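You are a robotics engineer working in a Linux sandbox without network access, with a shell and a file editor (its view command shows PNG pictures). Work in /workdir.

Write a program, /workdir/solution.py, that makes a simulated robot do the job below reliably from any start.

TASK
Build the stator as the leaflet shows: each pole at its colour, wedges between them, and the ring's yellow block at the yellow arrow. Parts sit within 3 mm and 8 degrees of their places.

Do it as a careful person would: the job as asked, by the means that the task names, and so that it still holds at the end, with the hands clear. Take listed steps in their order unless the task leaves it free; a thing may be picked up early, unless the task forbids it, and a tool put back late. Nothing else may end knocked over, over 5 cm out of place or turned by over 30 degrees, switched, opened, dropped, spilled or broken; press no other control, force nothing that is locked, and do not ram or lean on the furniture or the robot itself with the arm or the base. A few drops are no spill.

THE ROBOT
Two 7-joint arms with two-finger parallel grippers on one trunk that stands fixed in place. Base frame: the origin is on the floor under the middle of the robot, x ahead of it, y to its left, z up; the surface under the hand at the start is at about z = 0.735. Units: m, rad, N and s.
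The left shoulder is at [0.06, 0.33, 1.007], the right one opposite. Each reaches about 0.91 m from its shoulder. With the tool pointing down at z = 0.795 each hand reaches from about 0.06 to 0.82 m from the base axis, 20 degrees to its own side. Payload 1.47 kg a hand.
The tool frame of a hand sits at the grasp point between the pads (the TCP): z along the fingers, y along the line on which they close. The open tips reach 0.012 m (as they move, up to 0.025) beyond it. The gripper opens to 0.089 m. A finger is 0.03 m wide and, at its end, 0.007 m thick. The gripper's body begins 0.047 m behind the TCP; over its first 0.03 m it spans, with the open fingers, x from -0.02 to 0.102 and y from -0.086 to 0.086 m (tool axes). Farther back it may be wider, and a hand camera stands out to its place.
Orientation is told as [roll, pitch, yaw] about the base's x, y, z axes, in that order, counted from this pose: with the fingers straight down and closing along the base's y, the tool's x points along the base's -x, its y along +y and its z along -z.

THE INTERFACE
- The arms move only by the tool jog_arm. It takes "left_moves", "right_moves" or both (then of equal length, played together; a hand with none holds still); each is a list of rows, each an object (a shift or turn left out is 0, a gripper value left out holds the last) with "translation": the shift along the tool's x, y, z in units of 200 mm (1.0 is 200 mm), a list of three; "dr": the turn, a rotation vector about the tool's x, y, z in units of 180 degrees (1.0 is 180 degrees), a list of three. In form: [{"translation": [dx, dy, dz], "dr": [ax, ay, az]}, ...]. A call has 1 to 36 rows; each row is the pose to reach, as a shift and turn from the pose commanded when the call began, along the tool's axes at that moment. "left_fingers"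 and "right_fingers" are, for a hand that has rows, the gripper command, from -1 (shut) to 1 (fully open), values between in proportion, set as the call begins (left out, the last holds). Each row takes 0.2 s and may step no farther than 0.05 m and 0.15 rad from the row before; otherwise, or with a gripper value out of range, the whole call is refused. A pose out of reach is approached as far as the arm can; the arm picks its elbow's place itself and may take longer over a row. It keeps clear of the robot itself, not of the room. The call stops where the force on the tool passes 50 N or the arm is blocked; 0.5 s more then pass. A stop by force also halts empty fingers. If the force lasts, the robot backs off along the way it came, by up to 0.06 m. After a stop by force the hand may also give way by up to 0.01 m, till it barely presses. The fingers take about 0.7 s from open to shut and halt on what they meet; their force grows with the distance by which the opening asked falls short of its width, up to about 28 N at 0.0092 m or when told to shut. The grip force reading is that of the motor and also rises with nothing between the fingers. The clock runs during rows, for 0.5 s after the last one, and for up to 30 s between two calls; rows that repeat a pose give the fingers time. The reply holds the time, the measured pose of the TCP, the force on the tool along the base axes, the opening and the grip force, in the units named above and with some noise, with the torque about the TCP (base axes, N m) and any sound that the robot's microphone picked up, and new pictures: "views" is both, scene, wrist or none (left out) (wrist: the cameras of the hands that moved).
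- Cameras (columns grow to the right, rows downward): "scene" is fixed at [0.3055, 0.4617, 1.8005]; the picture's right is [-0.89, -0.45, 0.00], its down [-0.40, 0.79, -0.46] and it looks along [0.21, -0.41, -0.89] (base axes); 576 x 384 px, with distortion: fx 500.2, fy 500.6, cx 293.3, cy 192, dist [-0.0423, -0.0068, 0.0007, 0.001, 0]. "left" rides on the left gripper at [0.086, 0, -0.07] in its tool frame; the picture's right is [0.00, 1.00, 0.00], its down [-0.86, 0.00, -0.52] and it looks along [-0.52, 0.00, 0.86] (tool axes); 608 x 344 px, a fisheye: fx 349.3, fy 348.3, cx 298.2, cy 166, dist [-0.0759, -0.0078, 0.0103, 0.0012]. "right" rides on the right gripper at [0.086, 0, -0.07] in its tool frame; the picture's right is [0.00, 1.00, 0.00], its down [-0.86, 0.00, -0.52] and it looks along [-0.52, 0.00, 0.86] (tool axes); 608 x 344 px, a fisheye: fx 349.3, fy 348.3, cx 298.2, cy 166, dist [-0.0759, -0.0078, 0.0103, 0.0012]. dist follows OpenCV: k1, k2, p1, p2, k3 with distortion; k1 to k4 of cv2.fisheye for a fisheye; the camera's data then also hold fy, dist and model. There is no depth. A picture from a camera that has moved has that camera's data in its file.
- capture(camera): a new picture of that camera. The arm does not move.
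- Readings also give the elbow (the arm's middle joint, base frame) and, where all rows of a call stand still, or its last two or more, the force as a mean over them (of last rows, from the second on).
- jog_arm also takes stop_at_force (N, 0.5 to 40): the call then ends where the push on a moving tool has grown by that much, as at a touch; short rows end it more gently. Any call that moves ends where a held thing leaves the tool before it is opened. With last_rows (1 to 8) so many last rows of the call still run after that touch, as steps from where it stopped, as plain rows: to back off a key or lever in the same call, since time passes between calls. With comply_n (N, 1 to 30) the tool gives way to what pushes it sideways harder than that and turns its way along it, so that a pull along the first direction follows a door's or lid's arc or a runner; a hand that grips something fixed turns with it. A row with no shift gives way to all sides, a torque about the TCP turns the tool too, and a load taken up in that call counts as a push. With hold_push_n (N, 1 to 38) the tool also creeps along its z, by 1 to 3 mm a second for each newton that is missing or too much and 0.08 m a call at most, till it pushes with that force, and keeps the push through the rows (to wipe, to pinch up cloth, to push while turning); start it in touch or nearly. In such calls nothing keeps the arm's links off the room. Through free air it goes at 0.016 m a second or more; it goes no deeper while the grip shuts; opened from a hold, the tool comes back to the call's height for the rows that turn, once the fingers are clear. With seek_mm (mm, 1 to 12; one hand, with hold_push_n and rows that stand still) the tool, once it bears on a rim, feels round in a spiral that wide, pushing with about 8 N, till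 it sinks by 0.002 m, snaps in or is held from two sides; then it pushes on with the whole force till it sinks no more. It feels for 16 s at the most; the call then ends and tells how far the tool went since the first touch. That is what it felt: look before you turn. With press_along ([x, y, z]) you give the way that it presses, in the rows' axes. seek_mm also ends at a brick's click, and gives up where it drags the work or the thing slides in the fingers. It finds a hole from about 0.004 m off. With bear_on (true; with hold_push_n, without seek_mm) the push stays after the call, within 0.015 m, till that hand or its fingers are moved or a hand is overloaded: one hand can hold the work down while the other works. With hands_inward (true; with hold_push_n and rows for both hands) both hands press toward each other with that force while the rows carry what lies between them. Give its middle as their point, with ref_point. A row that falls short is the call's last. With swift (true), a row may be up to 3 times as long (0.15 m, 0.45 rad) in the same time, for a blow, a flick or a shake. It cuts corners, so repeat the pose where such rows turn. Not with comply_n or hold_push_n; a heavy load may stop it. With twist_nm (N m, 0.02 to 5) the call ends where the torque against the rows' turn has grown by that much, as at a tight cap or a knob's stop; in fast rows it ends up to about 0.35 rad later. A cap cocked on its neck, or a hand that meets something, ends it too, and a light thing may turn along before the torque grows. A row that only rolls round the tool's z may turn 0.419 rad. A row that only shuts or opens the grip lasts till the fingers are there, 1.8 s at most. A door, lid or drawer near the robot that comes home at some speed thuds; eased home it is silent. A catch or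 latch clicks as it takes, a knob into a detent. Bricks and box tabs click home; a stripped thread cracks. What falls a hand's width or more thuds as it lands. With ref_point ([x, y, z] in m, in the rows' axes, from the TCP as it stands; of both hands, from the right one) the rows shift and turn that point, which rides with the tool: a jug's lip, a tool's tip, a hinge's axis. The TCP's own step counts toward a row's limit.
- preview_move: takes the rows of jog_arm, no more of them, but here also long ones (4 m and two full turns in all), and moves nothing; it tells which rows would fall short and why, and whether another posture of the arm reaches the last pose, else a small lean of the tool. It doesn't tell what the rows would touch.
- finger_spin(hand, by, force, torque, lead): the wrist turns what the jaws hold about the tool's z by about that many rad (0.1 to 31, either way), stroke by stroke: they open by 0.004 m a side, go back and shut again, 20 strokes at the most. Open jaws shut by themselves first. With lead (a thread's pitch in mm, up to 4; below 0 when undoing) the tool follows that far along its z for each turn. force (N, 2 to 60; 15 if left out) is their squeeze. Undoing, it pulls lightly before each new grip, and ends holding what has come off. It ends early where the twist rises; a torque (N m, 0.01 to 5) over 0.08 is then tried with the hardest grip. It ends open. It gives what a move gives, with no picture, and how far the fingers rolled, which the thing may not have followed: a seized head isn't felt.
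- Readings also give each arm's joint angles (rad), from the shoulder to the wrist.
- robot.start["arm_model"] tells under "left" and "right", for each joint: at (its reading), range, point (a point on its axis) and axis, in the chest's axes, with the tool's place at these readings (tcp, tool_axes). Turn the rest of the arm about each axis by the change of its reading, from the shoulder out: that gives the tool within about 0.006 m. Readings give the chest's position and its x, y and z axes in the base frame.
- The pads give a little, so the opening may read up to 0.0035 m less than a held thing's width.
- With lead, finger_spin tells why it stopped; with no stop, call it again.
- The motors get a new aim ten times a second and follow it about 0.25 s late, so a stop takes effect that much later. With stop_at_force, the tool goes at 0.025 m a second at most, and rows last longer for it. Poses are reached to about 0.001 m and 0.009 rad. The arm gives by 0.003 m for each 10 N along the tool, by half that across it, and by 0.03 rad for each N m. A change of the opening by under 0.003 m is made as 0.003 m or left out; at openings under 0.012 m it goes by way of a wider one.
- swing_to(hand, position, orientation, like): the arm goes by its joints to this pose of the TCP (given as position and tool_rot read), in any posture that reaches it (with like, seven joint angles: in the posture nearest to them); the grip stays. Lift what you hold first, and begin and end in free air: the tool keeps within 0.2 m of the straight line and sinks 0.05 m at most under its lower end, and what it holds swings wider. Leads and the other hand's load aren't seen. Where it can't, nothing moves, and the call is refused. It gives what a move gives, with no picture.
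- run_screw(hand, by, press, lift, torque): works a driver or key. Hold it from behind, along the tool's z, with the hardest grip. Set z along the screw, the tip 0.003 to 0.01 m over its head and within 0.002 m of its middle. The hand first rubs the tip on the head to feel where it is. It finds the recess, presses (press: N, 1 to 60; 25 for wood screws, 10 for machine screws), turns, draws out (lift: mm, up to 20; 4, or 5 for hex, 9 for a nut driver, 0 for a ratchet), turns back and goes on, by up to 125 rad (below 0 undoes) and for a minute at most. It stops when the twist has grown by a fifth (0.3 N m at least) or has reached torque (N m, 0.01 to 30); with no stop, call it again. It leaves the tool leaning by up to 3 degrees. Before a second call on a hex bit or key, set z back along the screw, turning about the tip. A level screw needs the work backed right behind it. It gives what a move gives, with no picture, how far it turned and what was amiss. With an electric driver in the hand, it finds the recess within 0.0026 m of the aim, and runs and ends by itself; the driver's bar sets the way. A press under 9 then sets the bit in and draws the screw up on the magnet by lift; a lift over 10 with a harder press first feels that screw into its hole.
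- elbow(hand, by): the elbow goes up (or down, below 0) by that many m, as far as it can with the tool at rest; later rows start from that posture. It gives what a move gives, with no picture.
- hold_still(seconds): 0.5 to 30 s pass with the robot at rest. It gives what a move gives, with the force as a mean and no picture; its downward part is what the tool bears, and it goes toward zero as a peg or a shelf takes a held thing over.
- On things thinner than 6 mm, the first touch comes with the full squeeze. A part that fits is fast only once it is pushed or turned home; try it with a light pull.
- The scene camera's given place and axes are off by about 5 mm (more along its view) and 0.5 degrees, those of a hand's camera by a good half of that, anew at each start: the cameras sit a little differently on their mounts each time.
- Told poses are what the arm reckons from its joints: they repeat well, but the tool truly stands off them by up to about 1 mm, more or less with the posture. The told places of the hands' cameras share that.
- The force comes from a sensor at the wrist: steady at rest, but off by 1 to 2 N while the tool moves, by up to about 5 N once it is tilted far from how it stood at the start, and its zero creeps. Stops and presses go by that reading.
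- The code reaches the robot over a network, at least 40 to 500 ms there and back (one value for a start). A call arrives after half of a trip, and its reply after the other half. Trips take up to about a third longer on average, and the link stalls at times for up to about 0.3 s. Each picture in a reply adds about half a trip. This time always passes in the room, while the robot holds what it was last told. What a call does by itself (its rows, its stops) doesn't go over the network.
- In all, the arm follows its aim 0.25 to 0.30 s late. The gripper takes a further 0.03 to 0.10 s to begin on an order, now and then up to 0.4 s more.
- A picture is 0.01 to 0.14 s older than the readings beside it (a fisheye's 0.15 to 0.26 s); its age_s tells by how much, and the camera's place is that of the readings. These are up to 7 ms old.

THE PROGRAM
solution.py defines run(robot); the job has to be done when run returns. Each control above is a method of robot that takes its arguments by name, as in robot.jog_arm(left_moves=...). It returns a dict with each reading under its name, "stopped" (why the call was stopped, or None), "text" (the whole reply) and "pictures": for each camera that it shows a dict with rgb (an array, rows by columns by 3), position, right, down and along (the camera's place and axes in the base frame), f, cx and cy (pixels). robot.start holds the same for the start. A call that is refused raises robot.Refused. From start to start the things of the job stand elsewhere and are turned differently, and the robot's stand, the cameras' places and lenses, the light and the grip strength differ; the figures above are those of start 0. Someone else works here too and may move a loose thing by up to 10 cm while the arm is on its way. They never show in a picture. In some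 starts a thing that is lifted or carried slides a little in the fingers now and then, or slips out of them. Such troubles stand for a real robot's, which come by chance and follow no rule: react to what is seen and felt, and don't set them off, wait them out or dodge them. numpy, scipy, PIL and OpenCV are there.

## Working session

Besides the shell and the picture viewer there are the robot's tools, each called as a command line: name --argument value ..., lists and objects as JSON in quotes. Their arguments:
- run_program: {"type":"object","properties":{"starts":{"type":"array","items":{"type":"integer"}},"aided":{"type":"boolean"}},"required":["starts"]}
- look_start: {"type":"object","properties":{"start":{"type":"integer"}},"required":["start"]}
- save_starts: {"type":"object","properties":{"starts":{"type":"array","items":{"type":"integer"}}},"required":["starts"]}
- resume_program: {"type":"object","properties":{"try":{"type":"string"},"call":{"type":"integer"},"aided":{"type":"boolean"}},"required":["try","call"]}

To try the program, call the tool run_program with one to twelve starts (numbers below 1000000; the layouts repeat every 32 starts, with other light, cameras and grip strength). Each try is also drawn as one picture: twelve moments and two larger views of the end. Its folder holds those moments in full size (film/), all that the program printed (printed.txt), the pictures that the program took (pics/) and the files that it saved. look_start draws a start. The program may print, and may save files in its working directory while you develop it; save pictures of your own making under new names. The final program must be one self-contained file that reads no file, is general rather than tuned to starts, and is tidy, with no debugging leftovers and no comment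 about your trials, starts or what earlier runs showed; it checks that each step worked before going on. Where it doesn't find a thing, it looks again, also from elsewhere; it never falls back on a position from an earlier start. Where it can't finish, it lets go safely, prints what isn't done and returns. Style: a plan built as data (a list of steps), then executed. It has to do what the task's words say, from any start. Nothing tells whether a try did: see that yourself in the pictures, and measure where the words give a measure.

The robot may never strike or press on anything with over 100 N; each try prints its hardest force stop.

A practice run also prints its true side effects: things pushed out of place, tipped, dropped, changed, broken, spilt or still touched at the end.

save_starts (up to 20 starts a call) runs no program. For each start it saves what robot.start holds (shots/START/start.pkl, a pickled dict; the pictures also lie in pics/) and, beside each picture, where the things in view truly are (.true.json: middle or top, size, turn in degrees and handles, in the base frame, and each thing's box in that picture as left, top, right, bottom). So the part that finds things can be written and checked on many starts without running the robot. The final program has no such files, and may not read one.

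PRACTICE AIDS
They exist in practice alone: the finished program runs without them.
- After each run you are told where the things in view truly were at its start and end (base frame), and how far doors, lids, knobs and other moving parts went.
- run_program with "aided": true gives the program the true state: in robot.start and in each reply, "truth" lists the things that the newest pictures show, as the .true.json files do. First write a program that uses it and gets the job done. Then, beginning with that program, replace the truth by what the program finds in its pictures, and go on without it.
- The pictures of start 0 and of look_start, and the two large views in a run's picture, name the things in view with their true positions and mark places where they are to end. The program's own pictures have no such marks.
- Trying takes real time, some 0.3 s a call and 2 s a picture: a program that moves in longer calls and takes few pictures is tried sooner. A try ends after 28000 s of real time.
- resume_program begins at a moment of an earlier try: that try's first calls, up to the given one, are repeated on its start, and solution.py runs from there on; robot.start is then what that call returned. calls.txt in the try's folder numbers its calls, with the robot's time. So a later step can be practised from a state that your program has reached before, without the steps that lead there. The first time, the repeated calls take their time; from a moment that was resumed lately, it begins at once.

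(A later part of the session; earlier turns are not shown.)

```bash
cd /workdir && cat src/40_find.py src/50_hand.py
```

```text
# ---------------------------------------------------------------- finding

STANDING = np.array([4 * MM, 4 * MM, 0.7 * MM, 0.005, 0.005, 0.2])  # how freely a pose may shift and turn in a fit
LEVEL = np.array([4 * MM, 4 * MM, 4 * MM, 0.005, 0.005, 0.2])
FREE = np.array([4 * MM, 4 * MM, 4 * MM, 0.15, 0.15, 0.15])
YOKE_PLAY = np.array([1.5 * MM, 1.5 * MM, 1.5 * MM, 0.004, 0.004, 0.01])
SURE, LIKELY = 0.58, 0.45  # the merits from which a part counts as seen: at once, or with more to go by
WIDE = (8.0, 5.0, 3.0, 2.0, 1.5)  # search reaches in pixels, for a fit from a rough guess


def blobs(mask, least):
    """The pixels (column, row) of each connected patch of the mask, the largest first."""
    total, labels, stats, _ = cv2.connectedComponentsWithStats(mask.astype(np.uint8))
    order = sorted(range(1, total), key=lambda label: -stats[label, cv2.CC_STAT_AREA])
    return [np.argwhere(labels == label)[:, ::-1] for label in order if stats[label, cv2.CC_STAT_AREA] >= least]


def under(patch, image):
    """The image's values at the pixels of a patch."""
    return image[patch[:, 1], patch[:, 0]]


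def find_yoke(view, blockers=(), known=None):
    """The yoke's pose, guessed from pairs of its coloured marks or from a known pose and borne out by edges, or None.

    Without a known pose, only the arrow tells the yoke from itself turned half round.
    """
    seen = [(mark, view.on_level(blob.mean(0), BOARD_Z + YOKE_RIM)) for mark in MARKS.solids
            if mark.stuff != "white" for blob in blobs(view.classes == CLASSES.index(mark.stuff), 8)[:25]]
    guesses = [] if known is None else [(np.inf, known)]
    for (mark, spot), (other, other_spot) in combinations(seen, 2):
        drawn, found = other.middle - mark.middle, other_spot - spot
        yaw = np.arctan2(found[1], found[0]) - np.arctan2(drawn[1], drawn[0])
        if (norm(drawn) > 0.06 and abs(norm(found) / norm(drawn) - 1) < 0.08
                and (other.stuff == "yellow" if known is None else np.cos(yaw - yaw_of(known)) > 0.0)):
            pose = yawed(yaw, (spot + other_spot - place(yawed(yaw), mark.middle + other.middle)) / 2)
            guesses.append((sum(norm(place(pose, mark.middle) - spot) < 8 * MM for mark, spot in seen), pose))
    fits = [fit([view], YOKE, pose, FREE * (2, 2, 2, 0.05, 0.05, 1), blockers, reaches=(12.0, *WIDE))
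            for votes, pose in sorted(guesses, key=lambda guess: -guess[0])[:4] if votes >= 3]
    supports = [support([view], YOKE, pose, blockers) for pose in fits]
    return fits[np.argmax(supports)] if max(supports, default=0.0) > 0.45 else None


def calibrate(views, yokes, camera):
    """The camera's true pose in the tool frame and the yoke's pose, from views of the yoke and the fingers.

    camera is the pose that the views were made with, yokes are the poses at which they show the yoke.
    """
    tools = [view.pose @ inv(camera) for view in views]
    yoke_edges = [view.match(YOKE, yoke, 1.5) for view, yoke in zip(views, yokes)]
    finger_edges = []
    start = yawed(yaw_of(yokes[0]), (*yokes[0][:2, 3], BOARD_Z))
    sigma = np.r_[[6 * MM] * 3, [0.01] * 3, 0.02, 0.02, 1 * MM, 0.002, 0.002, 0.05,
                  np.tile([0.4 * MM] * 3 + [0.0015] * 3, len(views))]

    def poses(changes):
        mount, yoke, *arm_errors = [frame(change[:3], change[3:]) for change in changes.reshape(-1, 6)]
        return camera @ mount, start @ yoke, arm_errors

    def residuals(changes):
        mounted, yoke, arm_errors = poses(changes)
        return np.concatenate([*(view.misfit(edges, yoke, tool @ error @ mounted)
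                                 for view, edges, tool, error in zip(views, yoke_edges, tools, arm_errors)),
                               *(views[0].misfit(edges, pose, tools[0] @ mounted) for pose, edges in finger_edges)])

    x = np.zeros(len(sigma))
    for scale in (20.0, 5.0, 1.0):
        x = least_squares(residuals, x, sigma, scale)
    bare = copy(views[0])
    for reach in (4.0, 2.5, 1.5):
        bare.pose, bare.blockers = tools[0] @ poses(x)[0], []
        finger_edges = [(pose, bare.match(shape, pose, reach)) for shape, pose in views[0].blockers]
        x = least_squares(residuals, x, sigma, 0.6 * reach)
    return poses(x)[:2]


def credence(kind, pose, blockers, play=2 * MM):
    """From 1 for a pose that is clear of the bench and the blockers, but for the play, to 0 for one deep in them."""
    corners = place(pose, np.vstack(kind.tinted))
    gaps = [corners[:, 2] - BENCH_Z, *(shape.distance(place(inv(where), corners)) for shape, where in blockers)]
    return np.clip(1.0 + (np.min(gaps) + play) / (10 * MM), 0.0, 1.0)


def best_fit(views, kind, poses, blockers, handicaps=0.0):
    """The merit, from edges and colours, and the pose of the fit that explains the views best."""
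    suits = [np.concatenate([view.suits(kind.shape, pose, blockers) for view in views]) for pose in poses]
    covered = np.array([max(0.0, suit.sum()) for suit in suits])
    merits = np.array([support(views, kind.shape, pose, blockers) * credence(kind, pose, blockers) for pose in poses])
    merits *= np.minimum(1.0, 2 * covered / [max(len(suit), 100) for suit in suits])
    best = np.argmax(merits * covered / (covered.max() + 1.0) - handicaps)
    return merits[best], poses[best]


def jolted(shape, pose):
    """The pose, and the pose turned a little to and fro about each of the shape's axes."""
    arms = norm(np.cross((shape.corners - shape.middle)[:, None], np.eye(3)), axis=2).max(0)
    turns = np.diag(6 * MM / arms)
    return [pose @ frame(shape.middle, turn) @ frame(-shape.middle) for turn in (np.zeros(3), *turns, *-turns)]


def refine(views, kind, guesses, blockers, retries=2):
    """The merit and pose of a loose part, fitted from rough guesses. One view can't tell its height or tilt."""
    fits, handicaps = [], []
    for pose in guesses:
        pivot = frame(place(pose, kind.shape.middle))
        for sigma in (LEVEL, FREE) if len(views) > 1 else (STANDING,):
            pose = fit(views, kind.shape, pose, sigma, blockers, pivot, WIDE if sigma is FREE else WIDE[1:])
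            fits.append(pose)
            handicaps.append(0.04 * (sigma is FREE))
    merit, pose = best_fit(views, kind, fits, blockers, np.array(handicaps)) if fits else (0.0, None)
    if retries and len(views) > 1 and 0.2 < merit < SURE + 0.05:
        other = refine(views, kind, jolted(kind.shape, pose), blockers, retries - 1)
        return other if other[0] > merit + 0.04 else (merit, pose)
    return merit, pose


def well_seen(views, part, blockers):
    """Whether the views would show most of the part, from steeply enough above."""
    points = place(part.pose, part.kind.shape.skin[::15])
    return all(unit(view.eye - part.middle)[2] > 0.7 and view.open_to(points, blockers).mean() > 0.65 for view in views)


class Search:
    """A search for missing parts: in one view for those that stand on the board, in a pair of views for all."""

    def __init__(self, views, yoke, parts):
        self.views, self.view, self.yoke, self.parts = views, views[0], yoke, parts
        self.classes = [np.where((view.classes == GREY) & (view.paint(YOKE, yoke) > 0), BACKDROP, view.classes)
                        for view in views]
        self.grain = (self.view.eye[2] - BOARD_Z) / self.view.focus[0]  # a pixel's width on the board
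        for shape, pose in [(MARKS, yoke), *(part.body for part in parts)]:
            self.explain(shape, pose)

    def explain(self, shape, pose):
        """Strike out the colours that this thing accounts for."""
        for view, classes in zip(self.views, self.classes):
            painted = view.paint(shape, pose)
            for row in np.unique(painted[painted > 0]):
                near = cv2.dilate(np.uint8(painted == row), np.ones((7, 7), np.uint8)) > 0
                classes[near & (classes < GREY) & (SUITS[row][classes] > 0.0)] = UNKNOWN

    def blockers(self):
        return [(YOKE, self.yoke), *(part.body for part in self.parts)]

    def wanted(self, kind):
        return count(self.parts, kind) < len(kind.seats)

    def patches(self, kind, stuffs):
        """The unexplained patches of these stuffs on and near the board, while the kind is short of a part."""
        mask = np.isin(self.classes[0], [CLASSES.index(stuff) for stuff in stuffs if stuff in kind.shape.stuffs])
        for patch in blobs(mask, 40 * (MM / self.grain) ** 2):
            spot = self.view.on_level(patch.mean(0), BOARD_Z + 0.03)
            x, y, _ = place(inv(self.yoke), spot)
            if (self.wanted(kind) and x < LEAFLET_FOOT + 0.02 and np.all(np.abs((x, y)) < BOARD_HALF + 0.15)
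                    and unit(self.view.eye - spot)[2] > 0.68
                    and np.mean(under(patch, self.classes[0]) != UNKNOWN) > 0.5):
                yield patch

    def leads(self):
        """Spots at which the colours hint at a missing part."""
        return [self.view.on_level(patch.mean(0), BOARD_Z + 0.03)
                for kind in KINDS for patch in list(self.patches(kind, (kind.colour, "copper")))[:2]]

    def level_of(self, patch):
        """The level at which the patch lies, from where its colours show in the second view."""
        patch = patch[::1 + len(patch) // 200]
        levels = ticks(BENCH_Z, BOARD_Z + 0.13, 3 * MM)
        pixels = self.views[1].project(np.array([self.view.on_level(patch, level) for level in levels]))
        agreeing = np.mean(sample(self.classes[1], pixels, cv2.INTER_NEAREST) == under(patch, self.classes[0]), axis=1)
        return levels[agreeing >= 0.9 * agreeing.max()].mean()

    def colour_matches(self, kind, poses):
        """Those of the poses whose colours suit well once they are slid a little over the level, the best first."""
        view, padded, matches = self.view, np.pad(self.classes[0], 80, constant_values=UNKNOWN), []
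        for pose in poses:
            painted = view.paint(kind.shape, pose)
            x, y, width, height = cv2.boundingRect(painted)
            painted = painted[y:y + height, x:x + width]
            anchor = place(pose, kind.telling)
            play = min(80, round(0.025 * view.focus[0] / norm(anchor - view.eye)))
            around = padded[80 + y - play:80 + y + height + play, 80 + x - play:80 + x + width + play]
            scores = sum(cv2.matchTemplate(SUITS[row][around], (painted == row).astype(np.float32), cv2.TM_CCORR)
                         for row in np.unique(painted[painted > 0]))
            if width and scores.max() > 0.25 * np.count_nonzero(painted):
                pixel = view.project(anchor) + cv2.minMaxLoc(scores)[3] - play
                matches.append((scores.max(), shifted(pose, view.on_level(pixel, anchor[2]) - anchor)))
        return [pose for _, pose in sorted(matches, key=lambda match: -match[0])]

    def standing_at(self, kind, patch):
        """Rough poses of a part that stands on the board with its top at the patch."""
        rest = raised(kind.rests[0], self.yoke[2, 3])
        top = self.view.on_level(patch[norm(patch - patch.mean(0), axis=1).argmin()], place(rest, kind.telling)[2])
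        poses = [yawed(yaw) @ rest for yaw in np.radians(range(0, 360, 15))]
        return self.colour_matches(kind, [shifted(pose, top - place(pose, kind.telling)) for pose in poses])[:8]

    def fallen_at(self, kind, patch, attitudes):
        """Rough poses of a part that shows the patch in one of the attitudes, at whatever height."""
        spot = self.view.on_level(patch.mean(0), self.level_of(patch))
        if DEBUG: print("   patch", len(patch), (spot * 1000).round())
        poses = []
        for attitude in attitudes:
            shown = place(attitude, kind.tinted).mean(axis=(0, 1))
            shown[2] += 0.6 * (place(attitude, kind.shape.corners)[:, 2].max() - shown[2])
            poses += [yawed(yaw, spot) @ shifted(attitude, -shown) for yaw in np.radians(range(0, 360, 20))]
        poses = self.colour_matches(kind, poses)[:30]
        scored = []
        for pose in poses:
            ray = unit(place(pose, kind.shape.middle) - self.view.eye)
            deeper = [shifted(pose, depth * ray) for depth in ticks(-0.03, 0.03, 5 * MM)]
            scores = [sum(SUITS[view.paint(kind.shape, pose), classes].sum()
                          for view, classes in zip(self.views, self.classes))
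                      * credence(kind, pose, self.blockers(), 3 * MM) for pose in deeper]
            scored.append((max(scores), deeper[np.argmax(scores)]))
        return [pose for _, pose in sorted(scored, key=lambda pair: -pair[0])[:12]]

    def seated_at(self, kind, patch):
        """The poses in the yoke at which a part would show the patch."""
        poses = [self.yoke @ seat for seat in kind.seats]
        return [pose for pose in poses if np.mean(under(patch, self.view.paint(kind.shape, pose)) > 0) > 0.7]

    def consider(self, kind, patch, guesses, enough):
        """Add the part that fits best to the known ones if its merit is enough."""
        blockers = self.blockers()
        merit, pose = refine(self.views, kind, guesses + self.seated_at(kind, patch), blockers)
        if DEBUG: print(kind.name, len(guesses), enough, round(merit, 2), pose is not None and ((Part(kind, pose).middle * 1000).round(), round(np.degrees(tilt_of(pose)))))
        if merit > enough and (len(self.views) > 1 or well_seen(self.views, Part(kind, pose), blockers[:1])):
            self.parts.append(Part(kind, pose))
            self.explain(kind.shape, pose)

    def run(self):
        for kind in KINDS:
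            for patch in self.patches(kind, [kind.colour]):
                self.consider(kind, patch, self.standing_at(kind, patch), SURE)
        if len(self.views) > 1:
            for kind in KINDS:
                for patch in islice(self.patches(kind, (kind.colour, "copper")), 3):
                    self.consider(kind, patch, self.fallen_at(kind, patch, kind.rests), SURE + 0.06)
            for kind in KINDS:
                for patch in islice(self.patches(kind, (kind.colour, "copper")), 2):
                    guesses = self.fallen_at(kind, patch, kind.rests)[:6] + self.fallen_at(kind, patch, kind.tumbles)
                    self.consider(kind, patch, guesses, LIKELY)


DEBUG = 0
# ---------------------------------------------------------------- moving

DOWN = np.diag([-1.0, 1.0, -1.0])
ARM_LENGTH = 0.649  # shoulder to wrist centre, stretched
WRIST_BEHIND, WRIST_ASIDE = 0.247, 0.076  # where the wrist centre lies from the TCP
CLEAR_Z = BOARD_Z + YOKE_FLOOR + PIN_TOP + 10 * MM
SWING_SINK = 0.05
SKIRT = 0.11  # how far from the yoke's open bore a part is carried past it


def between(start, end, share):
    """The pose that lies this share of the straight way from start to end."""
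    step = inv(start) @ end
    return start @ frame(step[:3, 3] * share, turn_of(step) * share)


def rows(way, stride):
    """Evenly spaced poses along a way, without its first."""
    steps = [inv(a) @ b for a, b in zip(way, way[1:])]
    length = np.cumsum([0.0] + [max(norm(step[:3, 3]) / stride, norm(turn_of(step)) / 0.13, 1e-6) for step in steps])
    places = np.interp(ticks(0.0, length[-1], 1.0)[1:], length, np.arange(len(way)))
    legs = np.minimum(places.astype(int), len(steps) - 1)
    return [between(way[leg], way[leg + 1], at - leg) for leg, at in zip(legs, places)]


def skirting(start, end, centre, share):
    """The point that lies this share of the way from start to end, going round a centre rather than over it."""
    a, b = [complex(*(point - centre)[:2]) for point in (start, end)]
    spiral = a * (b / a) ** share
    spot = spiral / abs(spiral) * max(abs(a + (b - a) * share), min(abs(spiral), SKIRT))
    return centre[0] + spot.real, centre[1] + spot.imag, start[2] + (end[2] - start[2]) * share


def heading_of(tool):
    """The way that the camera's side of the hand faces, taken from the closing line."""
    return np.arctan2(tool[1, 1], tool[0, 1]) + np.pi / 2


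class Hand:
    """One arm with its gripper and its camera."""

    def __init__(self, robot, side, parts):
        self.robot, self.side, self.parts = robot, side, parts
        self.outward = 1.0 if side == "left" else -1.0
        self.shoulder = np.add(robot.start["chest position"], (0.06, 0.33 * self.outward, 0.0))
        self.read(robot.start)
        self.aim = self.pose
        picture = robot.start["pictures"][side]
        axes = Rotation.from_matrix(np.array([picture["right"], picture["down"], picture["along"]], float).T)
        self.camera = inv(self.pose) @ frame(picture["position"], axes.as_rotvec())
        self.calibrated = False
        self.load = None  # the part in the fingers
        self.held = None  # its pose in the tool frame
        self.visited = []  # the tool poses at which it has gone for a part

    def read(self, reply):
        self.pose = frame(reply[f"{self.side}_position"])
        self.pose[:3, :3] = Rotation.from_euler("xyz", reply[f"{self.side}_tool_rot"]).as_matrix() @ DOWN
        self.force = np.array(reply.get(f"{self.side}_mean force", reply[f"{self.side}_contact_force"]))
        self.opening = reply[f"{self.side}_opening"]
        self.joints = np.array(reply[f"{self.side}_joint angles"])
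        self.reply = reply

    def reach(self, tools):
        """For tool poses: the arm's spare length, and the wrist's turn from the middle of its range."""
        back = tools[..., :3, 3] - WRIST_BEHIND * tools[..., :3, 2] - self.shoulder
        x, y, z = np.moveaxis(np.einsum("...i,...ij->...j", back, tools[..., :3, :3]), -1, 0)
        return ARM_LENGTH - np.hypot(np.hypot(x, y) - WRIST_ASIDE, z), np.arctan2(y, x)

    def within_reach(self, tool, spare):
        """The pose, drawn toward the shoulder as far as is needed to leave some spare length."""
        for _ in range(3):
            inward = unit((self.shoulder - tool[:3, 3]) * (1, 1, 0))
            tool = shifted(tool, inward * max(0.0, spare - self.reach(tool)[0]))
        return tool

    def tries(self, tool):
        """How often the hand has gone for a part at about this pose."""
        return sum(norm((pose - tool)[:3, 3]) < 6 * MM and norm((pose - tool)[:3, :3]) < 0.2 for pose in self.visited)

    def play(self, poses, opening=None, **options):
        """Go through the poses, one a row. False if the arm was stopped or fell short."""
        for first in range(0, len(poses), 20):
            batch = poses[first:first + 20]
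            steps = [inv(self.aim) @ pose for pose in batch]
            options[f"{self.side}_moves"] = [{"translation": (step[:3, 3] / 0.2).tolist(),
                                              "dr": (turn_of(step) / np.pi).tolist()} for step in steps]
            if opening is not None:
                options[f"{self.side}_fingers"] = float(np.clip(2 * opening / FULL_OPENING - 1, -1, 1))
            self.read(self.robot.jog_arm(**options))
            aim = self.nearest_on([self.aim, *batch]) if self.reply["stopped"] else batch[-1]
            self.aim = aim if self.is_at(aim, 2.5 * MM, 0.025) else self.pose
            self.mind_load()
            if self.reply["stopped"] or not self.is_at(batch[-1], 8 * MM, 0.05):
                return False
        return True

    def is_at(self, tool, distance, angle):
        miss = inv(tool) @ self.pose
        return norm(miss[:3, 3]) < distance and norm(turn_of(miss)) < angle

    def mind_load(self):
        if self.load and (self.opening < 5 * MM or "left the tool" in (self.reply["stopped"] or "")):
            name, self.load, self.aim = self.load.kind.name, None, self.pose
            raise Setback(f"the {name} slipped out of the fingers")

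    def nearest_on(self, way):
        """The pose on the way that the tool has got to; a stop leaves the commanded pose there."""
        poses = [between(a, b, share) for a, b in zip(way, way[1:])
                 for share in ticks(0, 1, 0.2 * MM / (norm(a[:3, 3] - b[:3, 3]) + 0.2 * MM))]
        return min(poses, key=lambda pose: norm(pose[:3, 3] - self.pose[:3, 3]))

    def move(self, tool, stride=0.03):
        """Go straight to a pose."""
        return self.play(rows([self.aim, tool], stride))

    def feel(self, way, force):
        """Go slowly along the poses till something pushes back. True if nothing did."""
        return self.play([row for start, end in zip([self.aim, *way], way) for row in rows([start, end], 5 * MM)],
                         stop_at_force=force)

    def crossing(self, start, end, around=None):
        """Poses from start to end, if need be around a point, that stay in reach and in the wrist's range."""
        wrist = self.outward * self.joints[6]
        wrist_turn = self.reach(end)[1] - wrist - wrap(self.reach(start)[1] - wrist)
        turn = wrist_turn + wrap(heading_of(end) - heading_of(start) - wrist_turn)
        spare = min(0.02, self.reach(start)[0], self.reach(end)[0])
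        way = []
        for share in np.linspace(0.0, 1.0, 41):
            pose = yawed(turn * share) @ between(start, yawed(-turn) @ end, share)
            pose[:3, 3] = (between(start, end, share)[:3, 3] if around is None
                           else skirting(start[:3, 3], end[:3, 3], around, share))
            way.append(self.within_reach(pose, spare))
        return way

    def lowest(self, tool):
        """The level of the lowest point of the hand and its load."""
        points = hand_corners(self.opening)
        if self.load:
            points = np.vstack([points, place(self.held, self.load.kind.shape.corners)])
        return place(tool, points)[:, 2].min()

    def above(self, tool, extra=0.0):
        """The pose, raised so that the hand and its load clear everything on the board, and by extra more."""
        level = max([CLEAR_Z, *(part.corners[:, 2].max() + 8 * MM for part in self.parts)])
        sag = self.load.kind.sag if self.load else 0.0
        return raised(tool, max(0.0, level + sag + extra - self.lowest(tool)))

    def rise(self, extra=0.0):
        """Go straight up, as far as the arm reaches, till the hand and its load are clear."""
        tool = self.above(self.aim, extra)
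        if tool[2, 3] > self.aim[2, 3] + 1 * MM:
            self.move(self.within_reach(tool, 2 * MM))

    def carry(self, tool, around=None):
        """Rise, cross over everything on the board, and end above the pose."""
        self.rise()
        if tilt_of(inv(self.aim) @ yawed(heading_of(self.aim) - heading_of(tool)) @ tool) > 0.4:
            self.swing(tool)
        way = [self.above(pose) for pose in self.crossing(self.aim, self.above(tool), around)]
        if not self.play(rows([self.aim, *way], 0.03)):
            raise Setback(f"the {self.side} hand didn't get there ({self.reply['stopped'] or 'it fell short'})")

    def swing(self, tool):
        """Go by the joints to a pose, or high above it, and bring the arm into an easy posture."""
        self.rise(SWING_SINK)
        tool = self.within_reach(self.above(tool, SWING_SINK), 0.015)
        like = [-self.outward * self.bearing(tool[:3, 3]), 0.5, 0.0, 1.5, 0.0, 1.1, self.outward * self.reach(tool)[1]]
        angles = Rotation.from_matrix(tool[:3, :3] @ DOWN).as_euler("xyz")
        try:
            self.read(self.robot.swing_to(hand=self.side, position=tool[:3, 3].tolist(), orientation=angles.tolist(),
                                          like=[float(angle) for angle in like]))
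        except self.robot.Refused:
            self.play(rows([self.above(pose) for pose in self.crossing(self.aim, tool)], 0.03))
        else:
            self.aim = self.pose if self.reply["stopped"] else tool
            self.mind_load()

    def set_fingers(self, opening):
        self.play([self.aim] * 2, opening)

    def look(self, opening=None):
        """A view taken at rest, if need be after setting the fingers."""
        still = 1 if opening is None or abs(opening - self.opening) < 2 * MM else 4
        self.play([self.aim] * still, opening, views="wrist")
        fingers = [(FINGER, pose) for pose in finger_poses(self.pose, self.opening)]
        return View(self.reply["pictures"][self.side], self.pose @ self.camera, fingers)

    def viewpoint(self, target, distance, heading, slant=0.0):
        """The tool pose whose camera looks at the target from the heading's side, slant off the vertical."""
        camera = yawed(heading, target) @ frame(turn=(0.0, slant, 0.0)) @ raised(np.eye(4), distance)
        camera[:3, :3] = camera[:3, :3] @ np.array([[0.0, -1.0, 0.0], [-1.0, 0.0, 0.0], [0.0, 0.0, -1.0]])
        return self.within_reach(camera @ inv(self.camera), 0.02)

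    def look_at(self, target, distance, turn=0.0):
        """A view from straight above the target, with the wrist turned from the middle of its range."""
        self.swing(self.viewpoint(target, distance, self.bearing(target) + turn))
        return self.look(FULL_OPENING)

    def look_twice(self, target):
        """Two close views of the target from above, side by side."""
        self.swing(self.viewpoint(target, 0.26, self.bearing(target)))
        middle, views = self.aim, []
        for side in (-1, 1):
            self.move(shifted(middle, 0.04 * side * middle[:3, 1]))
            views.append(self.look(FULL_OPENING))
        return views

    def park(self):
        self.swing(self.viewpoint(self.shoulder + (0.39, 0.17 * self.outward, -0.25), 0.38, 0.3 * self.outward, 0.3))

    def bearing(self, point):
        """The direction from the shoulder to a point."""
        return np.arctan2(point[1] - self.shoulder[1], point[0] - self.shoulder[0])
```

```bash
cd /workdir && cat src/60_route.py
```

```text
# ---------------------------------------------------------------- choosing hands and grips

JAW_GAPS = {6 * MM: 0.0, 3.5 * MM: 0.3, 2 * MM: 3.0}  # between pad and part as the fingers come down, and their costs
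RELEASE_GAP = 3 * MM
DETOUR = 6.0  # the cost of setting a part down on the way
SHOVE = 45 * MM  # how far the fingers push a part that they can't grip where it lies
DEAD_END = 100.0  # the cost of leaving it where no way onward is known
EXTENT = np.array([0.35, 0.6])  # half the size of a height map, whose cells are 1 mm wide
FINGER_SKIN, GRIPPER_SKIN = [np.vstack([shape.edge, shape.skin]) for shape in (FINGER, GRIPPER)]


@dataclass
class Move:
    """One push, or one pick and place: to the seat with this index, or to a pose on the board."""
    cost: float
    hand: Hand
    part: Part
    grip: Grip
    opening: float
    target: np.ndarray
    seat: int | None = None


def backed_off(tool, distance):
    """The tool moved as nearly upward as it can without a shift along its closing line."""
    return shifted(tool, distance * unit(UP - tool[2, 1] * tool[:3, 1]))


def cells(points):
    """The index into a height map for points in the yoke's frame."""
    return tuple(np.rint((np.clip(points[..., axis], -half, half) + half) / MM).astype(int)
                 for axis, half in enumerate(EXTENT))


def stamped(heights, bodies):
    """The height map, raised to the tops of (shape, pose) pairs in the yoke's frame."""
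    heights = heights.copy()
    for solid, pose in [(solid, pose) for shape, pose in bodies for solid in shape.solids]:
        window = tuple(slice(index.min(), index.max() + 1) for index in cells(place(pose, solid.corners)))
        x, y = np.mgrid[window] * MM - EXTENT[:, None, None]
        a, b, c, d = (solid.planes @ inv(pose)).T[..., None, None]
        c = np.where(abs(c) < 1e-6, 1e-6, c)
        z = -(a * x + b * y + d) / c
        top, bottom = np.where(c > 0, z, np.inf).min(0), np.where(c < 0, z, -np.inf).max(0)
        heights[window] = np.maximum(heights[window], np.where(top >= bottom, top, -np.inf))
    return heights


BARE = stamped(np.full(np.add(cells(EXTENT), 1), BENCH_Z - BOARD_Z, np.float32),
               [(FIXTURES, np.eye(4)), (YOKE, np.eye(4))])


class Room:
    """What the hands have to keep clear of, as a map of its heights."""

    def __init__(self, yoke, parts):
        self.yoke, self.local = yoke, inv(yoke)
        self.heights = stamped(BARE, [(part.kind.shape, self.local @ part.pose) for part in parts])
        self.fine, self.coarse = [cv2.dilate(self.heights, np.ones((size, size), np.uint8)) for size in (3, 15)]

    def level(self, points):
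        return self.yoke[2, 3] + self.heights[cells(place(self.local, points))]

    def clearance(self, points, level):
        """How far points lie from the nearest thing that rises above the level."""
        low = (self.heights < level - self.yoke[2, 3]).astype(np.uint8)
        return MM * cv2.distanceTransform(low, cv2.DIST_L2, 5)[cells(place(self.local, points))]

    def admits(self, tools, opening, roomy=False):
        """Whether the hand can come down to tool poses; if roomy, with some room to spare."""
        def clear(points, heights, margin):
            local = self.local @ tools
            spots = points @ np.swapaxes(local[..., :3, :3], -1, -2) + local[..., None, :3, 3]
            return np.all(spots[..., 2] > heights[cells(spots)] + margin, axis=-1)

        fingers = finger_points(opening, FINGER_SKIN[::12] if roomy else FINGER_SKIN)
        return clear(fingers, self.coarse if roomy else self.fine, 0.5 * MM) & clear(GRIPPER_SKIN, self.coarse, 5 * MM)

    def stops(self, kind):
        """Poses at which a part could be set down on the board, and what a stay there costs."""
        spots = place(self.yoke, list(product(ticks(-0.11, 0.11, 0.045), ticks(-0.34, 0.34, 0.045), [0.0])))
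        poses, costs = [], []
        for spot, room in zip(spots, self.clearance(spots, self.yoke[2, 3] + 1 * MM) - kind.shape.radius):
            for rest, yaw in product(kind.set_downs, np.radians(range(0, 360, 30))) if room > 0.0 else ():
                poses.append(yawed(yaw, spot) @ shifted(rest, place(rest, kind.shape.middle) * (-1, -1, 0)))
                costs.append(DETOUR + 40.0 * max(0.0, 0.06 - room))
        return np.array(poses).reshape(-1, 4, 4), np.array(costs)


def strain(hands, kind, grips, poses):
    """The cost, by pose, hand and grip, of holding a part there and of lifting it clear from there."""
    heights = poses[:, 2, :].T
    lowest = (kind.shape.corners @ heights[:3]).min(0) + heights[3]
    tools = poses[:, None] @ np.array([grip.tool for grip in grips])
    lifted = tools.copy()
    lifted[..., 2, 3] += np.maximum(CLEAR_Z + kind.sag - lowest, 10 * MM)[:, None]
    sound = (tools[..., 2, 2] < -0.4) & (abs(tools[..., 2, 1]) < 0.6)
    costs = []
    for hand in hands:
        spare, wrist = hand.reach(lifted)
        wrist = np.maximum(abs(wrist), abs(hand.reach(tools)[1]))
        cost = (np.maximum(0.0, 0.05 - spare) / 0.017) ** 2 + 2 * np.maximum(0.0, wrist - 2.0) ** 2 + abs(spare - 0.2)
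        costs.append(np.where(sound & (spare > 5 * MM) & (spare < 0.3) & (wrist < 2.7), cost, np.inf))
    return np.stack(costs, axis=1) + [grip.cost for grip in grips] + 4 * tools[:, None, :, 2, 1] ** 2


class Router:
    """The ways in which one loose part can be brought on; the first of the hands is the one at work."""

    def __init__(self, hands, yoke, parts, part, last_resort=False):
        self.hands, self.part, self.kind = hands, part, part.kind
        self.room = Room(yoke, [other for other in parts if other is not part])
        part.pose = min((part.pose @ twin for twin in self.kind.twins), key=lambda pose: pose[:3, 2] @ (1.0, 0.0, -3.0))
        grips = self.kind.grips
        if not part.upright:
            level, lowest = self.room.level(part.middle), part.corners[:, 2].min()
            if abs(lowest - level) < 4 * MM:  # it lies on what is under it, whose height is better known
                part.pose, lowest = raised(part.pose, level - lowest), level
            grips = grips + rescue_grips(self.kind.shape, part.pose, max(level, lowest))
        if last_resort:
            grips = grips + scattered_grips(*part.body)
        costs = np.array([self.first_costs(grips, gap) + extra for gap, extra in JAW_GAPS.items()])
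        best = [index for index in np.argsort(costs.min(axis=(0, 1)))[:30] if np.isfinite(costs[..., index]).any()]
        self.grips, self.pick = [grips[index] for index in best], costs.min(0)[:, best]
        self.gaps = np.array(list(JAW_GAPS))[costs.min(1).argmin(0)[best]]

    def costs(self, grips, poses, gap, roomy=False):
        """The cost, by pose, hand and grip, of holding the part where the fingers have this gap to open in."""
        costs = strain(self.hands, self.kind, grips, poses)
        for index, grip in enumerate(grips):
            worth = np.flatnonzero(np.isfinite(costs[..., index]).any(1))
            costs[worth[~self.room.admits(poses[worth] @ grip.tool, grip.width + 2 * gap, roomy)], :, index] = np.inf
        return costs

    def first_costs(self, grips, gap):
        """The cost, by hand and grip, of taking hold where the part is; what was tried before costs more."""
        tried = [[hand.tries(self.part.pose @ grip.tool) for grip in grips] for hand in self.hands]
        opened, shut = [self.costs(grips, self.part.pose[None], space)[0] for space in (gap, -2 * MM)]
        return np.maximum(opened, shut) + 2.0 * np.array(tried) + [[0.0], [1.0]]

    def move(self, cost, hand, grip, target, seat=None):
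        opening = self.grips[grip].width + 2 * self.gaps[grip]
        return Move(cost, self.hands[hand], self.part, self.grips[grip], opening, target, seat)

    def seating(self, grips, goal):
        """The cost, by hand and grip, of putting the part into the yoke."""
        return np.where([grip.seating for grip in grips], self.costs(grips, goal[None], RELEASE_GAP)[0], np.inf)

    @cached_property
    def stops(self):
        """Poses on the board, what a stay there costs, and the costs of leaving and of fetching the part there."""
        poses, stay = self.room.stops(self.kind)
        return poses, stay, *(self.costs(grips, poses, max(JAW_GAPS), True) for grips in (self.grips, self.kind.grips))

    def by_stop(self, put):
        """The best move to a stop, or None; put is the cost of the last leg of the way on from there."""
        poses, stay, leave, fetch = self.stops
        if not np.isfinite(leave).any():
            return None
        onward = stay + (fetch + put).min(axis=(1, 2))
        for _ in range(2):
            again = (fetch + onward[:, None, None]).min(0)
            onward = np.minimum(onward, stay + (fetch + again).min(axis=(1, 2)))
        total = self.pick + leave + np.minimum(onward, stay + DEAD_END)[:, None, None]
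        stop, hand, grip = np.unravel_index(total.argmin(), total.shape)
        return self.move(total.min(), hand, grip, poses[stop]) if np.isfinite(total.min()) else None

    def to_seat(self, seat):
        """The cheapest first move on the way to the seat, or None."""
        if not self.grips:
            return None
        goal = self.room.yoke @ raised(self.kind.seats[seat], self.kind.release)
        total = self.pick + self.seating(self.grips, goal)
        moves = [self.move(total.min(), *np.unravel_index(total.argmin(), total.shape), goal, seat)]
        if total.min() > DETOUR:
            moves.append(self.by_stop(self.seating(self.kind.grips, goal)))
        return min((move for move in moves if move and move.cost < DEAD_END), key=lambda move: move.cost, default=None)

    def aside(self):
        """The cheapest move to an open place on the board, or None."""
        return self.by_stop(np.where([grip.seating for grip in self.kind.grips], 0.0, np.inf)) if self.grips else None

    def shove(self):
        """The best push that slides a low-lying part to where it has more room, or None."""
        part, points, moves = self.part, place(self.part.pose, self.kind.shape.skin), []
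        for heading in np.radians(range(0, 360, 15)) if points[:, 2].max() < BOARD_Z + 50 * MM else ():
            slides = ticks(0.0, SHOVE, 5 * MM)[:, None] * yawed(heading)[:3, 0]
            swept = points + slides[:, None]
            ground = self.room.level(swept)
            before, after = np.minimum(self.room.clearance(swept[[0, -1]], points[:, 2].min() + 4 * MM).min(1), 0.04)
            if after > before + 10 * MM and ground.min() >= ground[0].min() and np.all(ground < swept[..., 2] + 4 * MM):
                poses = np.array([shifted(part.pose, slide) for slide in slides])
                grips = pushing_grips(*part.body, heading)
                costs = np.maximum(self.first_costs(grips, 0.0), self.costs(grips, poses, 0.0).max(0)) - 50 * after
                hand, grip = np.unravel_index(costs.argmin(), costs.shape)
                moves.append(Move(costs.min(), self.hands[hand], part, grips[grip], 0.0, poses[-1]))
        return min((move for move in moves if np.isfinite(move.cost)), key=lambda move: move.cost, default=None)


def free_seats(parts, kind):
    return sorted(set(range(len(kind.seats))) - {part.seat for part in parts if part.kind is kind})


def next_move(hands, yoke, parts, kind, favourite):
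    """The move to go on with for a kind of part, or None.

    What has fallen on the yoke comes first. The parts are shared out among the free seats, and the working hand
    keeps to its favourite if it can; where none can be gripped, room has to be made first.
    """
    def price(move):
        return move.cost - DEAD_END / 2 * (move.part is favourite and move.hand is hands[0]) if move else DEAD_END

    loose = [part for part in parts if part.seat is None]
    strays = [part for part in loose if norm((part.middle - yoke[:3, 3])[:2]) < 80 * MM]
    routers = [Router(hands, yoke, parts, part) for part in strays or loose if strays or part.kind is kind]
    if len(strays) < 2 and all(router.kind is kind for router in routers):
        options = [[router.to_seat(seat) for seat in free_seats(parts, kind)] for router in routers] or [[]]
        pairs = zip(*linear_sum_assignment([[price(move) for move in row] for row in options]))
        if moves := [options[row][column] for row, column in pairs if options[row][column]]:
            return min(moves, key=price)
    gaps = {part: min((norm(part.middle - router.part.middle) for router in routers), default=1.0) for part in loose}
    in_the_way = [part for part in sorted(loose, key=gaps.get) if part in strays or 0.0 < gaps[part] < 0.08]
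    ways_out = chain((Router(hands, yoke, parts, part).aside() for part in in_the_way),
                     (router.shove() for router in routers),
                     (Router(hands, yoke, parts, router.part, last_resort=True).aside() for router in routers))
    return next(filter(None, ways_out), None)
```

```bash
cd /workdir && cat src/70_work.py
```

```text
# ---------------------------------------------------------------- working

AS_GRIPPED = np.array([0.4 * MM, 0.4 * MM, 0.2 * MM, 0.004, 0.004, 0.008])  # how freely a part may move in a fit
SLID = np.array([3 * MM, 0.6 * MM, 3 * MM, 0.012, 0.06, 0.012])
IN_SEAT = np.array([1 * MM, 1 * MM, 3 * MM, 0.02, 0.02, 0.03])
MOVES = 8  # moves in a row for one step
SIGHTS = 6  # close looks in a row for one move
FAINT = 0.3  # the merit that will do for a part that is known to be there
NUDGES = [(0.0, 0.0), (0.0, 0.0), (0.0, 0.7), (0.0, -0.7), (0.8, 0.0), (-0.8, 0.0)]  # mm, for each try at a seat
LOOKOUTS = [(0.62, 0.05), (0.5, 0.3), (0.5, -0.15), (0.75, 0.25), (0.35, 0.1)]  # mirrored for the right hand
OVERVIEWS = [(-0.03, 0.19, 0.0), (-0.03, -0.19, 0.0)]  # in the yoke's frame
STATIONS = [(0.0, 0.0, 0.0), *((x, y, 0.0) for y in (-0.14, -0.36, 0.14, 0.36) for x in (-0.15, 0.08))]


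class Builder:
    """The robot's two hands and what it knows of the kit."""

    def __init__(self, robot):
        self.yoke = None
        self.parts = []  # all known parts that are not in the fingers
        self.hands = [Hand(robot, side, self.parts) for side in ("left", "right")]  # the one at work comes first

    @property
    def hand(self):
        return self.hands[0]

    def others(self, part):
        return [other for other in self.parts if other is not part]

    def blockers(self, part):
        return [(YOKE, self.yoke), *(other.body for other in self.others(part))]

    def loose(self):
        return [part for part in self.parts if part.seat is None]

    def switch_to(self, hand):
        """Give the room over the board to this hand."""
        if hand is not self.hand:
            self.hand.park()
            self.hands.reverse()
        if not hand.calibrated:
            self.calibrate()

    # ---- keeping track

    def search_yoke(self):
        self.hands[1].park()
        for _ in range(2):
            for x, y in LOOKOUTS:
                yoke = find_yoke(self.hand.look_at(np.array([x, y * self.hand.outward, BOARD_Z]), 0.4))
                if yoke is not None:
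                    self.yoke = yoke
                    return self.calibrate()
            self.hand.park()
            self.hands.reverse()
        raise Setback("the yoke isn't to be seen")

    def calibrate(self):
        """Measure the working hand's camera, and with it the yoke."""
        hand, views, yokes = self.hand, [], []
        for turn in (-1.0, 0.0, 1.0, 0.5, -0.5):
            view = hand.look_at(self.yoke[:3, 3] + 0.03 * UP, 0.22, turn)
            yoke = find_yoke(view, [part.body for part in self.parts], self.yoke)
            if yoke is not None:
                views.append(view)
                yokes.append(yoke)
            if len(views) == 3:
                hand.camera, self.yoke = calibrate(views, yokes, hand.camera)
                hand.calibrated = True
                return
        raise Setback(f"the {hand.side} camera doesn't get a good view of the yoke")

    def yoke_in(self, view, load=()):
        """The yoke's pose as this view shows it."""
        blockers = [*load, *(part.body for part in self.parts)]
        yoke = fit([view], YOKE, self.yoke, YOKE_PLAY, blockers, raised(self.yoke, YOKE_RIM), (12.0, *WIDE))
        if support([view], YOKE, yoke, blockers) < 0.5:
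            raise Setback("the yoke isn't where it was")
        return yoke

    def check_yoke(self):
        """If the yoke has been pushed, measure it anew and forget where the loose parts were."""
        view = self.hand.look_at(self.yoke[:3, 3], 0.33)
        yoke = find_yoke(view, [part.body for part in self.parts], self.yoke)
        if yoke is not None and abs(place(yoke, YOKE.corners) - place(self.yoke, YOKE.corners))[:, :2].max() > 4 * MM:
            self.yoke = yoke
            self.parts[:] = [Part(part.kind, yoke @ part.kind.seats[part.seat], part.seat)
                             for part in self.parts if part.seat is not None]
            self.calibrate()

    def take_stock(self, views, aimed_at=None):
        """Update the loose parts from a view or a pair: refine those shown, forget those gone, add missing ones."""
        for part in self.loose():
            if part is aimed_at or (len(views) > 1 or part.upright) and well_seen(views, part, self.blockers(part)):
                before = part.corners
                merit, part.pose = refine(views, part.kind, [part.pose], self.blockers(part))
                if part is aimed_at or merit < SURE: LOG("  sight" if part is aimed_at else "  weak", merit)
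                if merit < (LIKELY if len(views) > 1 or abs(part.corners - before).max() < 3 * MM else SURE):
                    self.parts.remove(part)
        Search(views, self.yoke, self.parts).run()

    def missing(self):
        return [kind for kind in KINDS if count(self.parts, kind) < len(kind.seats)]

    def hand_for(self, spot):
        """The working hand, after a change of hands if the spot is too far for it."""
        if norm((spot - self.hand.shoulder)[:2]) > max(0.72, norm((spot - self.hands[1].shoulder)[:2])):
            self.switch_to(self.hands[1])
        return self.hand

    def inspect(self, spot, aimed_at=None):
        self.take_stock(self.hand.look_twice(np.array([*spot[:2], BOARD_Z])), aimed_at)

    def survey(self):
        """Look over the board, then closely at what may be a missing part, then everywhere, till all are found."""
        views = []
        for spot in place(self.yoke, OVERVIEWS):
            if self.missing():
                views.append(self.hand_for(spot).look_at(spot, 0.33))
                self.take_stock(views[-1:])
        leads = [spot for view in views for spot in Search([view], self.yoke, self.parts).leads()]
        for spot in [*leads, *place(self.yoke, STATIONS)]:
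            if self.missing():
                self.hand_for(spot)
                self.inspect(spot)

    # ---- picking up and setting down

    def sight(self, move):
        """Bring the hand over the part and see where it is now."""
        hand, part, tool = move.hand, move.part, move.part.pose @ move.grip.tool
        self.switch_to(hand)
        standing = part.upright and move.grip.seating
        if standing:
            hand.swing(tool)
            self.take_stock([hand.look(move.opening)], part)
        if not standing or part not in self.parts:
            self.inspect(part.middle, part)
        if part not in self.parts:
            self.survey()

    def choose(self, kind):
        """The next move for a kind of part, planned after a close look from the hand that is to make it."""
        if not count(self.loose(), kind):
            self.survey()
        sighted = None
        for _ in range(SIGHTS):
            move = next_move(self.hands, self.yoke, self.parts, kind, sighted)
            if move is None:
                self.parts[:] = [part for part in self.parts if part.kind is not kind or part.seat is not None]
                break
            if move.part is sighted and move.hand is self.hand:
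                return move
            self.sight(move)
            sighted = move.part
        raise Setback(f"no {kind.name} is to be seen and reached")

    def approach(self, move):
        """Bring the fingers down to the part by feel."""
        hand, tool, opening = move.hand, move.part.pose @ move.grip.tool, move.opening
        hand.visited.append(tool)
        if abs(hand.opening - opening) > 1.5 * MM:
            hand.set_fingers(opening)
        if norm(turn_of(inv(hand.aim) @ tool)) > 0.3:
            hand.swing(tool)
        hand.carry(backed_off(tool, 0.04))
        hand.feel([tool] if move.grip.seating else [backed_off(tool, 0.04), tool], 4.0)
        if not hand.is_at(tool, 3 * MM, 0.05):
            raise Setback(f"the fingers met something on their way to the {move.part.kind.name}")

    def pick(self, move):
        hand, part, grip = move.hand, move.part, move.grip
        self.approach(move)
        hand.set_fingers(0.0)
        LOG("  gripped", hand.opening * 1000, grip.width * 1000, hand.force)
        if not (0.85 if grip.seating else 0.5) * grip.width < hand.opening < grip.width + 3.5 * MM:
            raise Setback(f"the fingers missed the {part.kind.name}")
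        self.parts.remove(part)
        held = inv(hand.pose) @ part.pose
        askew = held @ grip.tool
        hand.load, hand.held = part, frame((0.0, -askew[1, 3], 0.0), turn_of(askew) * (-1, 0, -1)) @ held

    def measure(self, view, rolls=()):
        """Take from a view how the part sits in the fingers. False if it doesn't show that."""
        hand, shape = self.hand, self.hand.load.kind.shape
        pose = hand.pose @ hand.held
        pads = hand.pose @ frame((0.0, 0.0, tip_reach(hand.opening) - 5 * MM))
        fits = [(0.0, fit([view], shape, pose, AS_GRIPPED, (), pads))]
        for slide, swing in product((0.0, 4 * MM, 8 * MM), (0.0, -0.15, 0.15)):
            guess = raised(pads @ frame(turn=(0.0, swing, 0.0)) @ inv(pads) @ pose, -slide)
            fits.append((0.08 + 0.5 * abs(swing), fit([view], shape, guess, SLID, (), pads, WIDE[1:])))
        fits += [(0.08, fit([view], shape, pose @ yawed(roll), FREE, (), pads, WIDE)) for roll in rolls]
        handicaps, poses = zip(*fits)
        merit, pose = best_fit([view], hand.load.kind, poses, (), handicaps)
        LOG("  in hand", merit)
        if merit > FAINT:
            hand.held = inv(hand.pose) @ pose
        return merit > FAINT

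    def let_go(self):
        """Open a little and rise; the part is taken to stay as it was held."""
        hand = self.hand
        part, hand.load = hand.load, None
        part.pose = hand.pose @ hand.held
        self.parts.append(part)
        hand.set_fingers(hand.opening + 2 * RELEASE_GAP)
        hand.move(backed_off(hand.aim, 0.02), 0.01)
        hand.rise()
        return part

    def set_down(self, target):
        """Set the held part down on the board with the target's tilt, whichever way it has rolled in the fingers."""
        hand = self.hand
        hand.carry(target @ inv(hand.held), around=self.yoke[:3, 3])
        seen = self.measure(hand.look(), rolls=np.radians(range(-45, 46, 15)))
        tool = hand.aim
        if tilt_of(target) < 0.1:
            upright = Rotation.align_vectors([UP], [(tool @ hand.held)[:3, 2]])[0].as_rotvec()
            tool = frame(tool[:3, 3], upright) @ frame(-tool[:3, 3]) @ tool
        tool = raised(tool, self.yoke[2, 3] - hand.lowest(tool))
        hand.feel([raised(tool, 10 * MM)], 4.0)
        hand.feel([raised(tool, -3 * MM if seen else -15 * MM)], 1.5)
        LOG("  set down", (hand.pose - tool)[:3, 3] / MM, hand.force)
        part = self.let_go()
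        if not part.upright:  # it may have rolled over
            self.parts.remove(part)
            self.inspect(part.middle)

    def shove(self, move):
        """Slide a part along with the shut fingers, and look where it has got to."""
        self.approach(move)
        self.hand.feel([move.target @ move.grip.tool], 6.0)
        LOG("  shoved", (self.hand.pose - move.target @ move.grip.tool)[:3, 3] / MM, self.hand.force)
        self.parts.remove(move.part)
        self.inspect(place(move.target, move.part.kind.shape.middle))

    # ---- seating

    def insert(self, seat):
        """Lower the held part into its seat by feel; where it lands on an edge, look and try again."""
        hand, kind = self.hand, self.hand.load.kind
        hand.carry(self.yoke @ kind.seats[seat] @ inv(hand.held), around=self.yoke[:3, 3])
        for nudge in NUDGES:
            view = hand.look()
            if not self.measure(view):
                raise Setback(f"the {kind.name} doesn't sit in the fingers as it should")
            goal = self.yoke_in(view, [(kind.shape, hand.pose @ hand.held)]) @ kind.seats[seat]
            way = [goal @ frame(np.array([outward + nudge[0], nudge[1], up]) * MM) @ inv(hand.held)
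                   for outward, up in kind.way_in]
            hand.feel([raised(way[0], max(0.0, hand.aim[2, 3] - way[0][2, 3])), *way], 5.0)
            rel = inv(goal) @ hand.pose @ hand.held
            LOG("  down", rel[:3, 3] / MM, turn_of(rel) * 1000, "F", goal[:3, :3].T @ hand.force, bool(hand.reply["stopped"]), "spare", hand.reach(hand.pose)[0] * 1000, hand.joints)
            height = (inv(goal) @ hand.pose @ hand.held)[2, 3]
            if height < kind.release + 2.5 * MM:
                return self.let_go()
            hand.move(raised(hand.aim, max(height, kind.way_in[0][1] * MM) - height + 4 * MM), 0.01)
        raise Setback(f"the {kind.name} doesn't go in")

    def is_home(self, part, seat, down=False):
        """Look whether the part sits in its seat; down tells that it has been felt to be at the seat's height."""
        view, kind, blockers = self.hand.look(), part.kind, self.blockers(part)
        goal = self.yoke_in(view) @ kind.seats[seat]
        heights = ticks(0.0, 0.0 if down else max(16 * MM, part.pose[2, 3] - goal[2, 3] + 8 * MM), 4 * MM)
        play = IN_SEAT * (1, 1, 0.1 if down else 1, 1, 1, 1)
        fits = [fit([view], kind.shape, raised(goal, height), play, blockers) for height in heights]
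        merit, pose = best_fit([view], kind, fits, blockers, 0.08 * (heights > 0.0))
        LOG("  check", (inv(goal) @ pose)[:3, 3] / MM, turn_of(inv(goal) @ pose) * 1000, merit)
        if merit < FAINT:
            self.parts.remove(part)
            raise Setback(f"the {kind.name} isn't in its seat")
        offset = inv(goal) @ pose
        part.pose = self.yoke @ kind.seats[seat] @ offset
        miss = (place(offset, kind.shape.middle) - kind.shape.middle) * (1, 1, 1.0 if kind is WEDGE else 0.6)
        return norm(miss) < 2.3 * MM and norm(turn_of(offset)) < 0.1

    def press(self, part):
        """Push a wedge down with the shut fingers. True if they get to where its top is when it is home."""
        hand, hover, opening = self.hand, self.hand.aim, self.hand.opening
        hand.set_fingers(0.0)
        top, home = place(part.pose, (1 * MM, 0.0, BLOCK_TOP)), self.yoke[2, 3] + YOKE_FLOOR + BLOCK_TOP
        tips = place(hand.aim, finger_points(0.0))
        tool = shifted(hand.aim, top - tips[tips[:, 2] < tips[:, 2].min() + 0.3 * MM].mean(0))
        hand.carry(tool)
        hand.feel([raised(tool, home - top[2] - 4 * MM)], 20.0)
        down = hand.lowest(hand.pose) < home + 2.5 * MM
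        LOG("  pressed", (hand.lowest(hand.pose) - home) / MM, hand.force)
        hand.carry(hover)
        hand.set_fingers(opening)
        return down

    def confirm(self, part, seat):
        """See that the part has gone home; a wedge that stands high is pushed."""
        if not (self.is_home(part, seat) or part.kind is WEDGE and self.is_home(part, seat, self.press(part))):
            raise Setback(f"the {part.kind.name} hasn't gone home")
        part.seat = seat

    def settle(self, part):
        """Take a closer look at a loose part that seems to have fallen into a seat of its own."""
        kind, grips = part.kind, [grip for grip in part.kind.grips if grip.seating]
        for seat, twin in product(free_seats(self.parts, kind), kind.twins):
            goal = self.yoke @ kind.seats[seat]
            offset = inv(goal) @ part.pose @ twin
            if norm(offset[:2, 3]) < 8 * MM and offset[2, 3] < 0.045 and norm(turn_of(offset)) < 0.25:
                costs = strain(self.hands, kind, grips, goal[None])[0]
                hand, grip = np.unravel_index(costs.argmin(), costs.shape)
                part.pose = goal @ offset
                self.switch_to(self.hands[hand])
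                self.hand.swing(goal @ grips[grip].tool)
                self.hand.carry(self.hand.above(goal @ grips[grip].tool))
                self.hand.set_fingers(grips[grip].width + 2 * RELEASE_GAP)
                with suppress(Setback):
                    self.confirm(part, seat)
                return

    def fill(self, kind, number):
        """See to it that so many parts of a kind are seated."""
        for _ in range(MOVES):
            if len(kind.seats) - len(free_seats(self.parts, kind)) >= number:
                return
            move = self.choose(kind)
            LOG("==", move.part.kind.name, move.hand.side, move.seat, round(move.cost, 1), "lean", np.degrees(np.pi - tilt_of(move.part.pose @ move.grip.tool)), move.part.middle * 1000, "tilt", np.degrees(tilt_of(move.part.pose)), "gripcost", move.grip.cost, "gap", (move.opening - move.grip.width) * 500, "->", move.target[:3, 3] * 1000, round(np.degrees(tilt_of(move.target))))
            if not move.grip.width:
                self.shove(move)
            elif move.seat is None:
                self.pick(move)
                self.set_down(move.target)
            else:
                self.pick(move)
                self.confirm(self.insert(move.seat), move.seat)
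        raise Setback(f"the {kind.name} keeps being set down elsewhere")

    # ---- after a setback, and at the end

    def empty_hand(self):
        """Take a part that is still held back to where it came from, and get the hand clear."""
        hand = self.hand
        with suppress(Setback):
            if hand.load:
                hand.carry(hand.visited[-1])
        with suppress(Setback):
            if hand.load:
                hand.feel([raised(hand.aim, hand.visited[-1][2, 3] - hand.aim[2, 3] - 2 * MM)], 2.0)
                self.let_go()
        if hand.opening < 5 * MM or hand.reply[f"{hand.side}_gripper_force"] > 10.0:
            hand.set_fingers(hand.opening + 2 * RELEASE_GAP)
        hand.rise()

    def recover(self):
        """Look at what has happened where the hand was, and find all parts again."""
        spot = self.hand.pose[:3, 3]
        self.empty_hand()
        if self.yoke is not None and self.hand.calibrated:
            self.check_yoke()
            self.hand_for(spot)
            self.inspect(spot)
            self.survey()
            for part in self.loose():
                self.settle(part)

    def withdraw(self):
        self.empty_hand()
        self.hand.set_fingers(FULL_OPENING)
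        self.hand.park()


# ---------------------------------------------------------------- the plan

TRIES = 10
PLAN = [
    ("find the yoke", Builder.search_yoke),
    ("find the parts", Builder.survey),
    *((f"seat {kind.name} {number} of {len(kind.seats)}", partial(Builder.fill, kind=kind, number=number))
      for kind in KINDS for number in range(1, len(kind.seats) + 1)),
]


def carry_out(builder, words, action):
    """Do one step, looking again after each setback. True if it worked."""
    for attempt in range(TRIES):
        try:
            if attempt:
                builder.recover()
            action(builder)
            return True
        except (Setback, builder.hand.robot.Refused) as setback:
            print(f"{words}: {setback}")
            LOG("!!", f"{words}: {setback}", builder.hand.pose[:3, 3] * 1000, builder.hand.reply["clock"])
    return False


def run(robot):
    builder = Builder(robot)
    left = list(PLAN)
    while left and carry_out(builder, *left[0]):
        left.pop(0)
    builder.withdraw()
    print("Not done: " + ", ".join(words for words, _ in left) if left else "The stator is built.")
```

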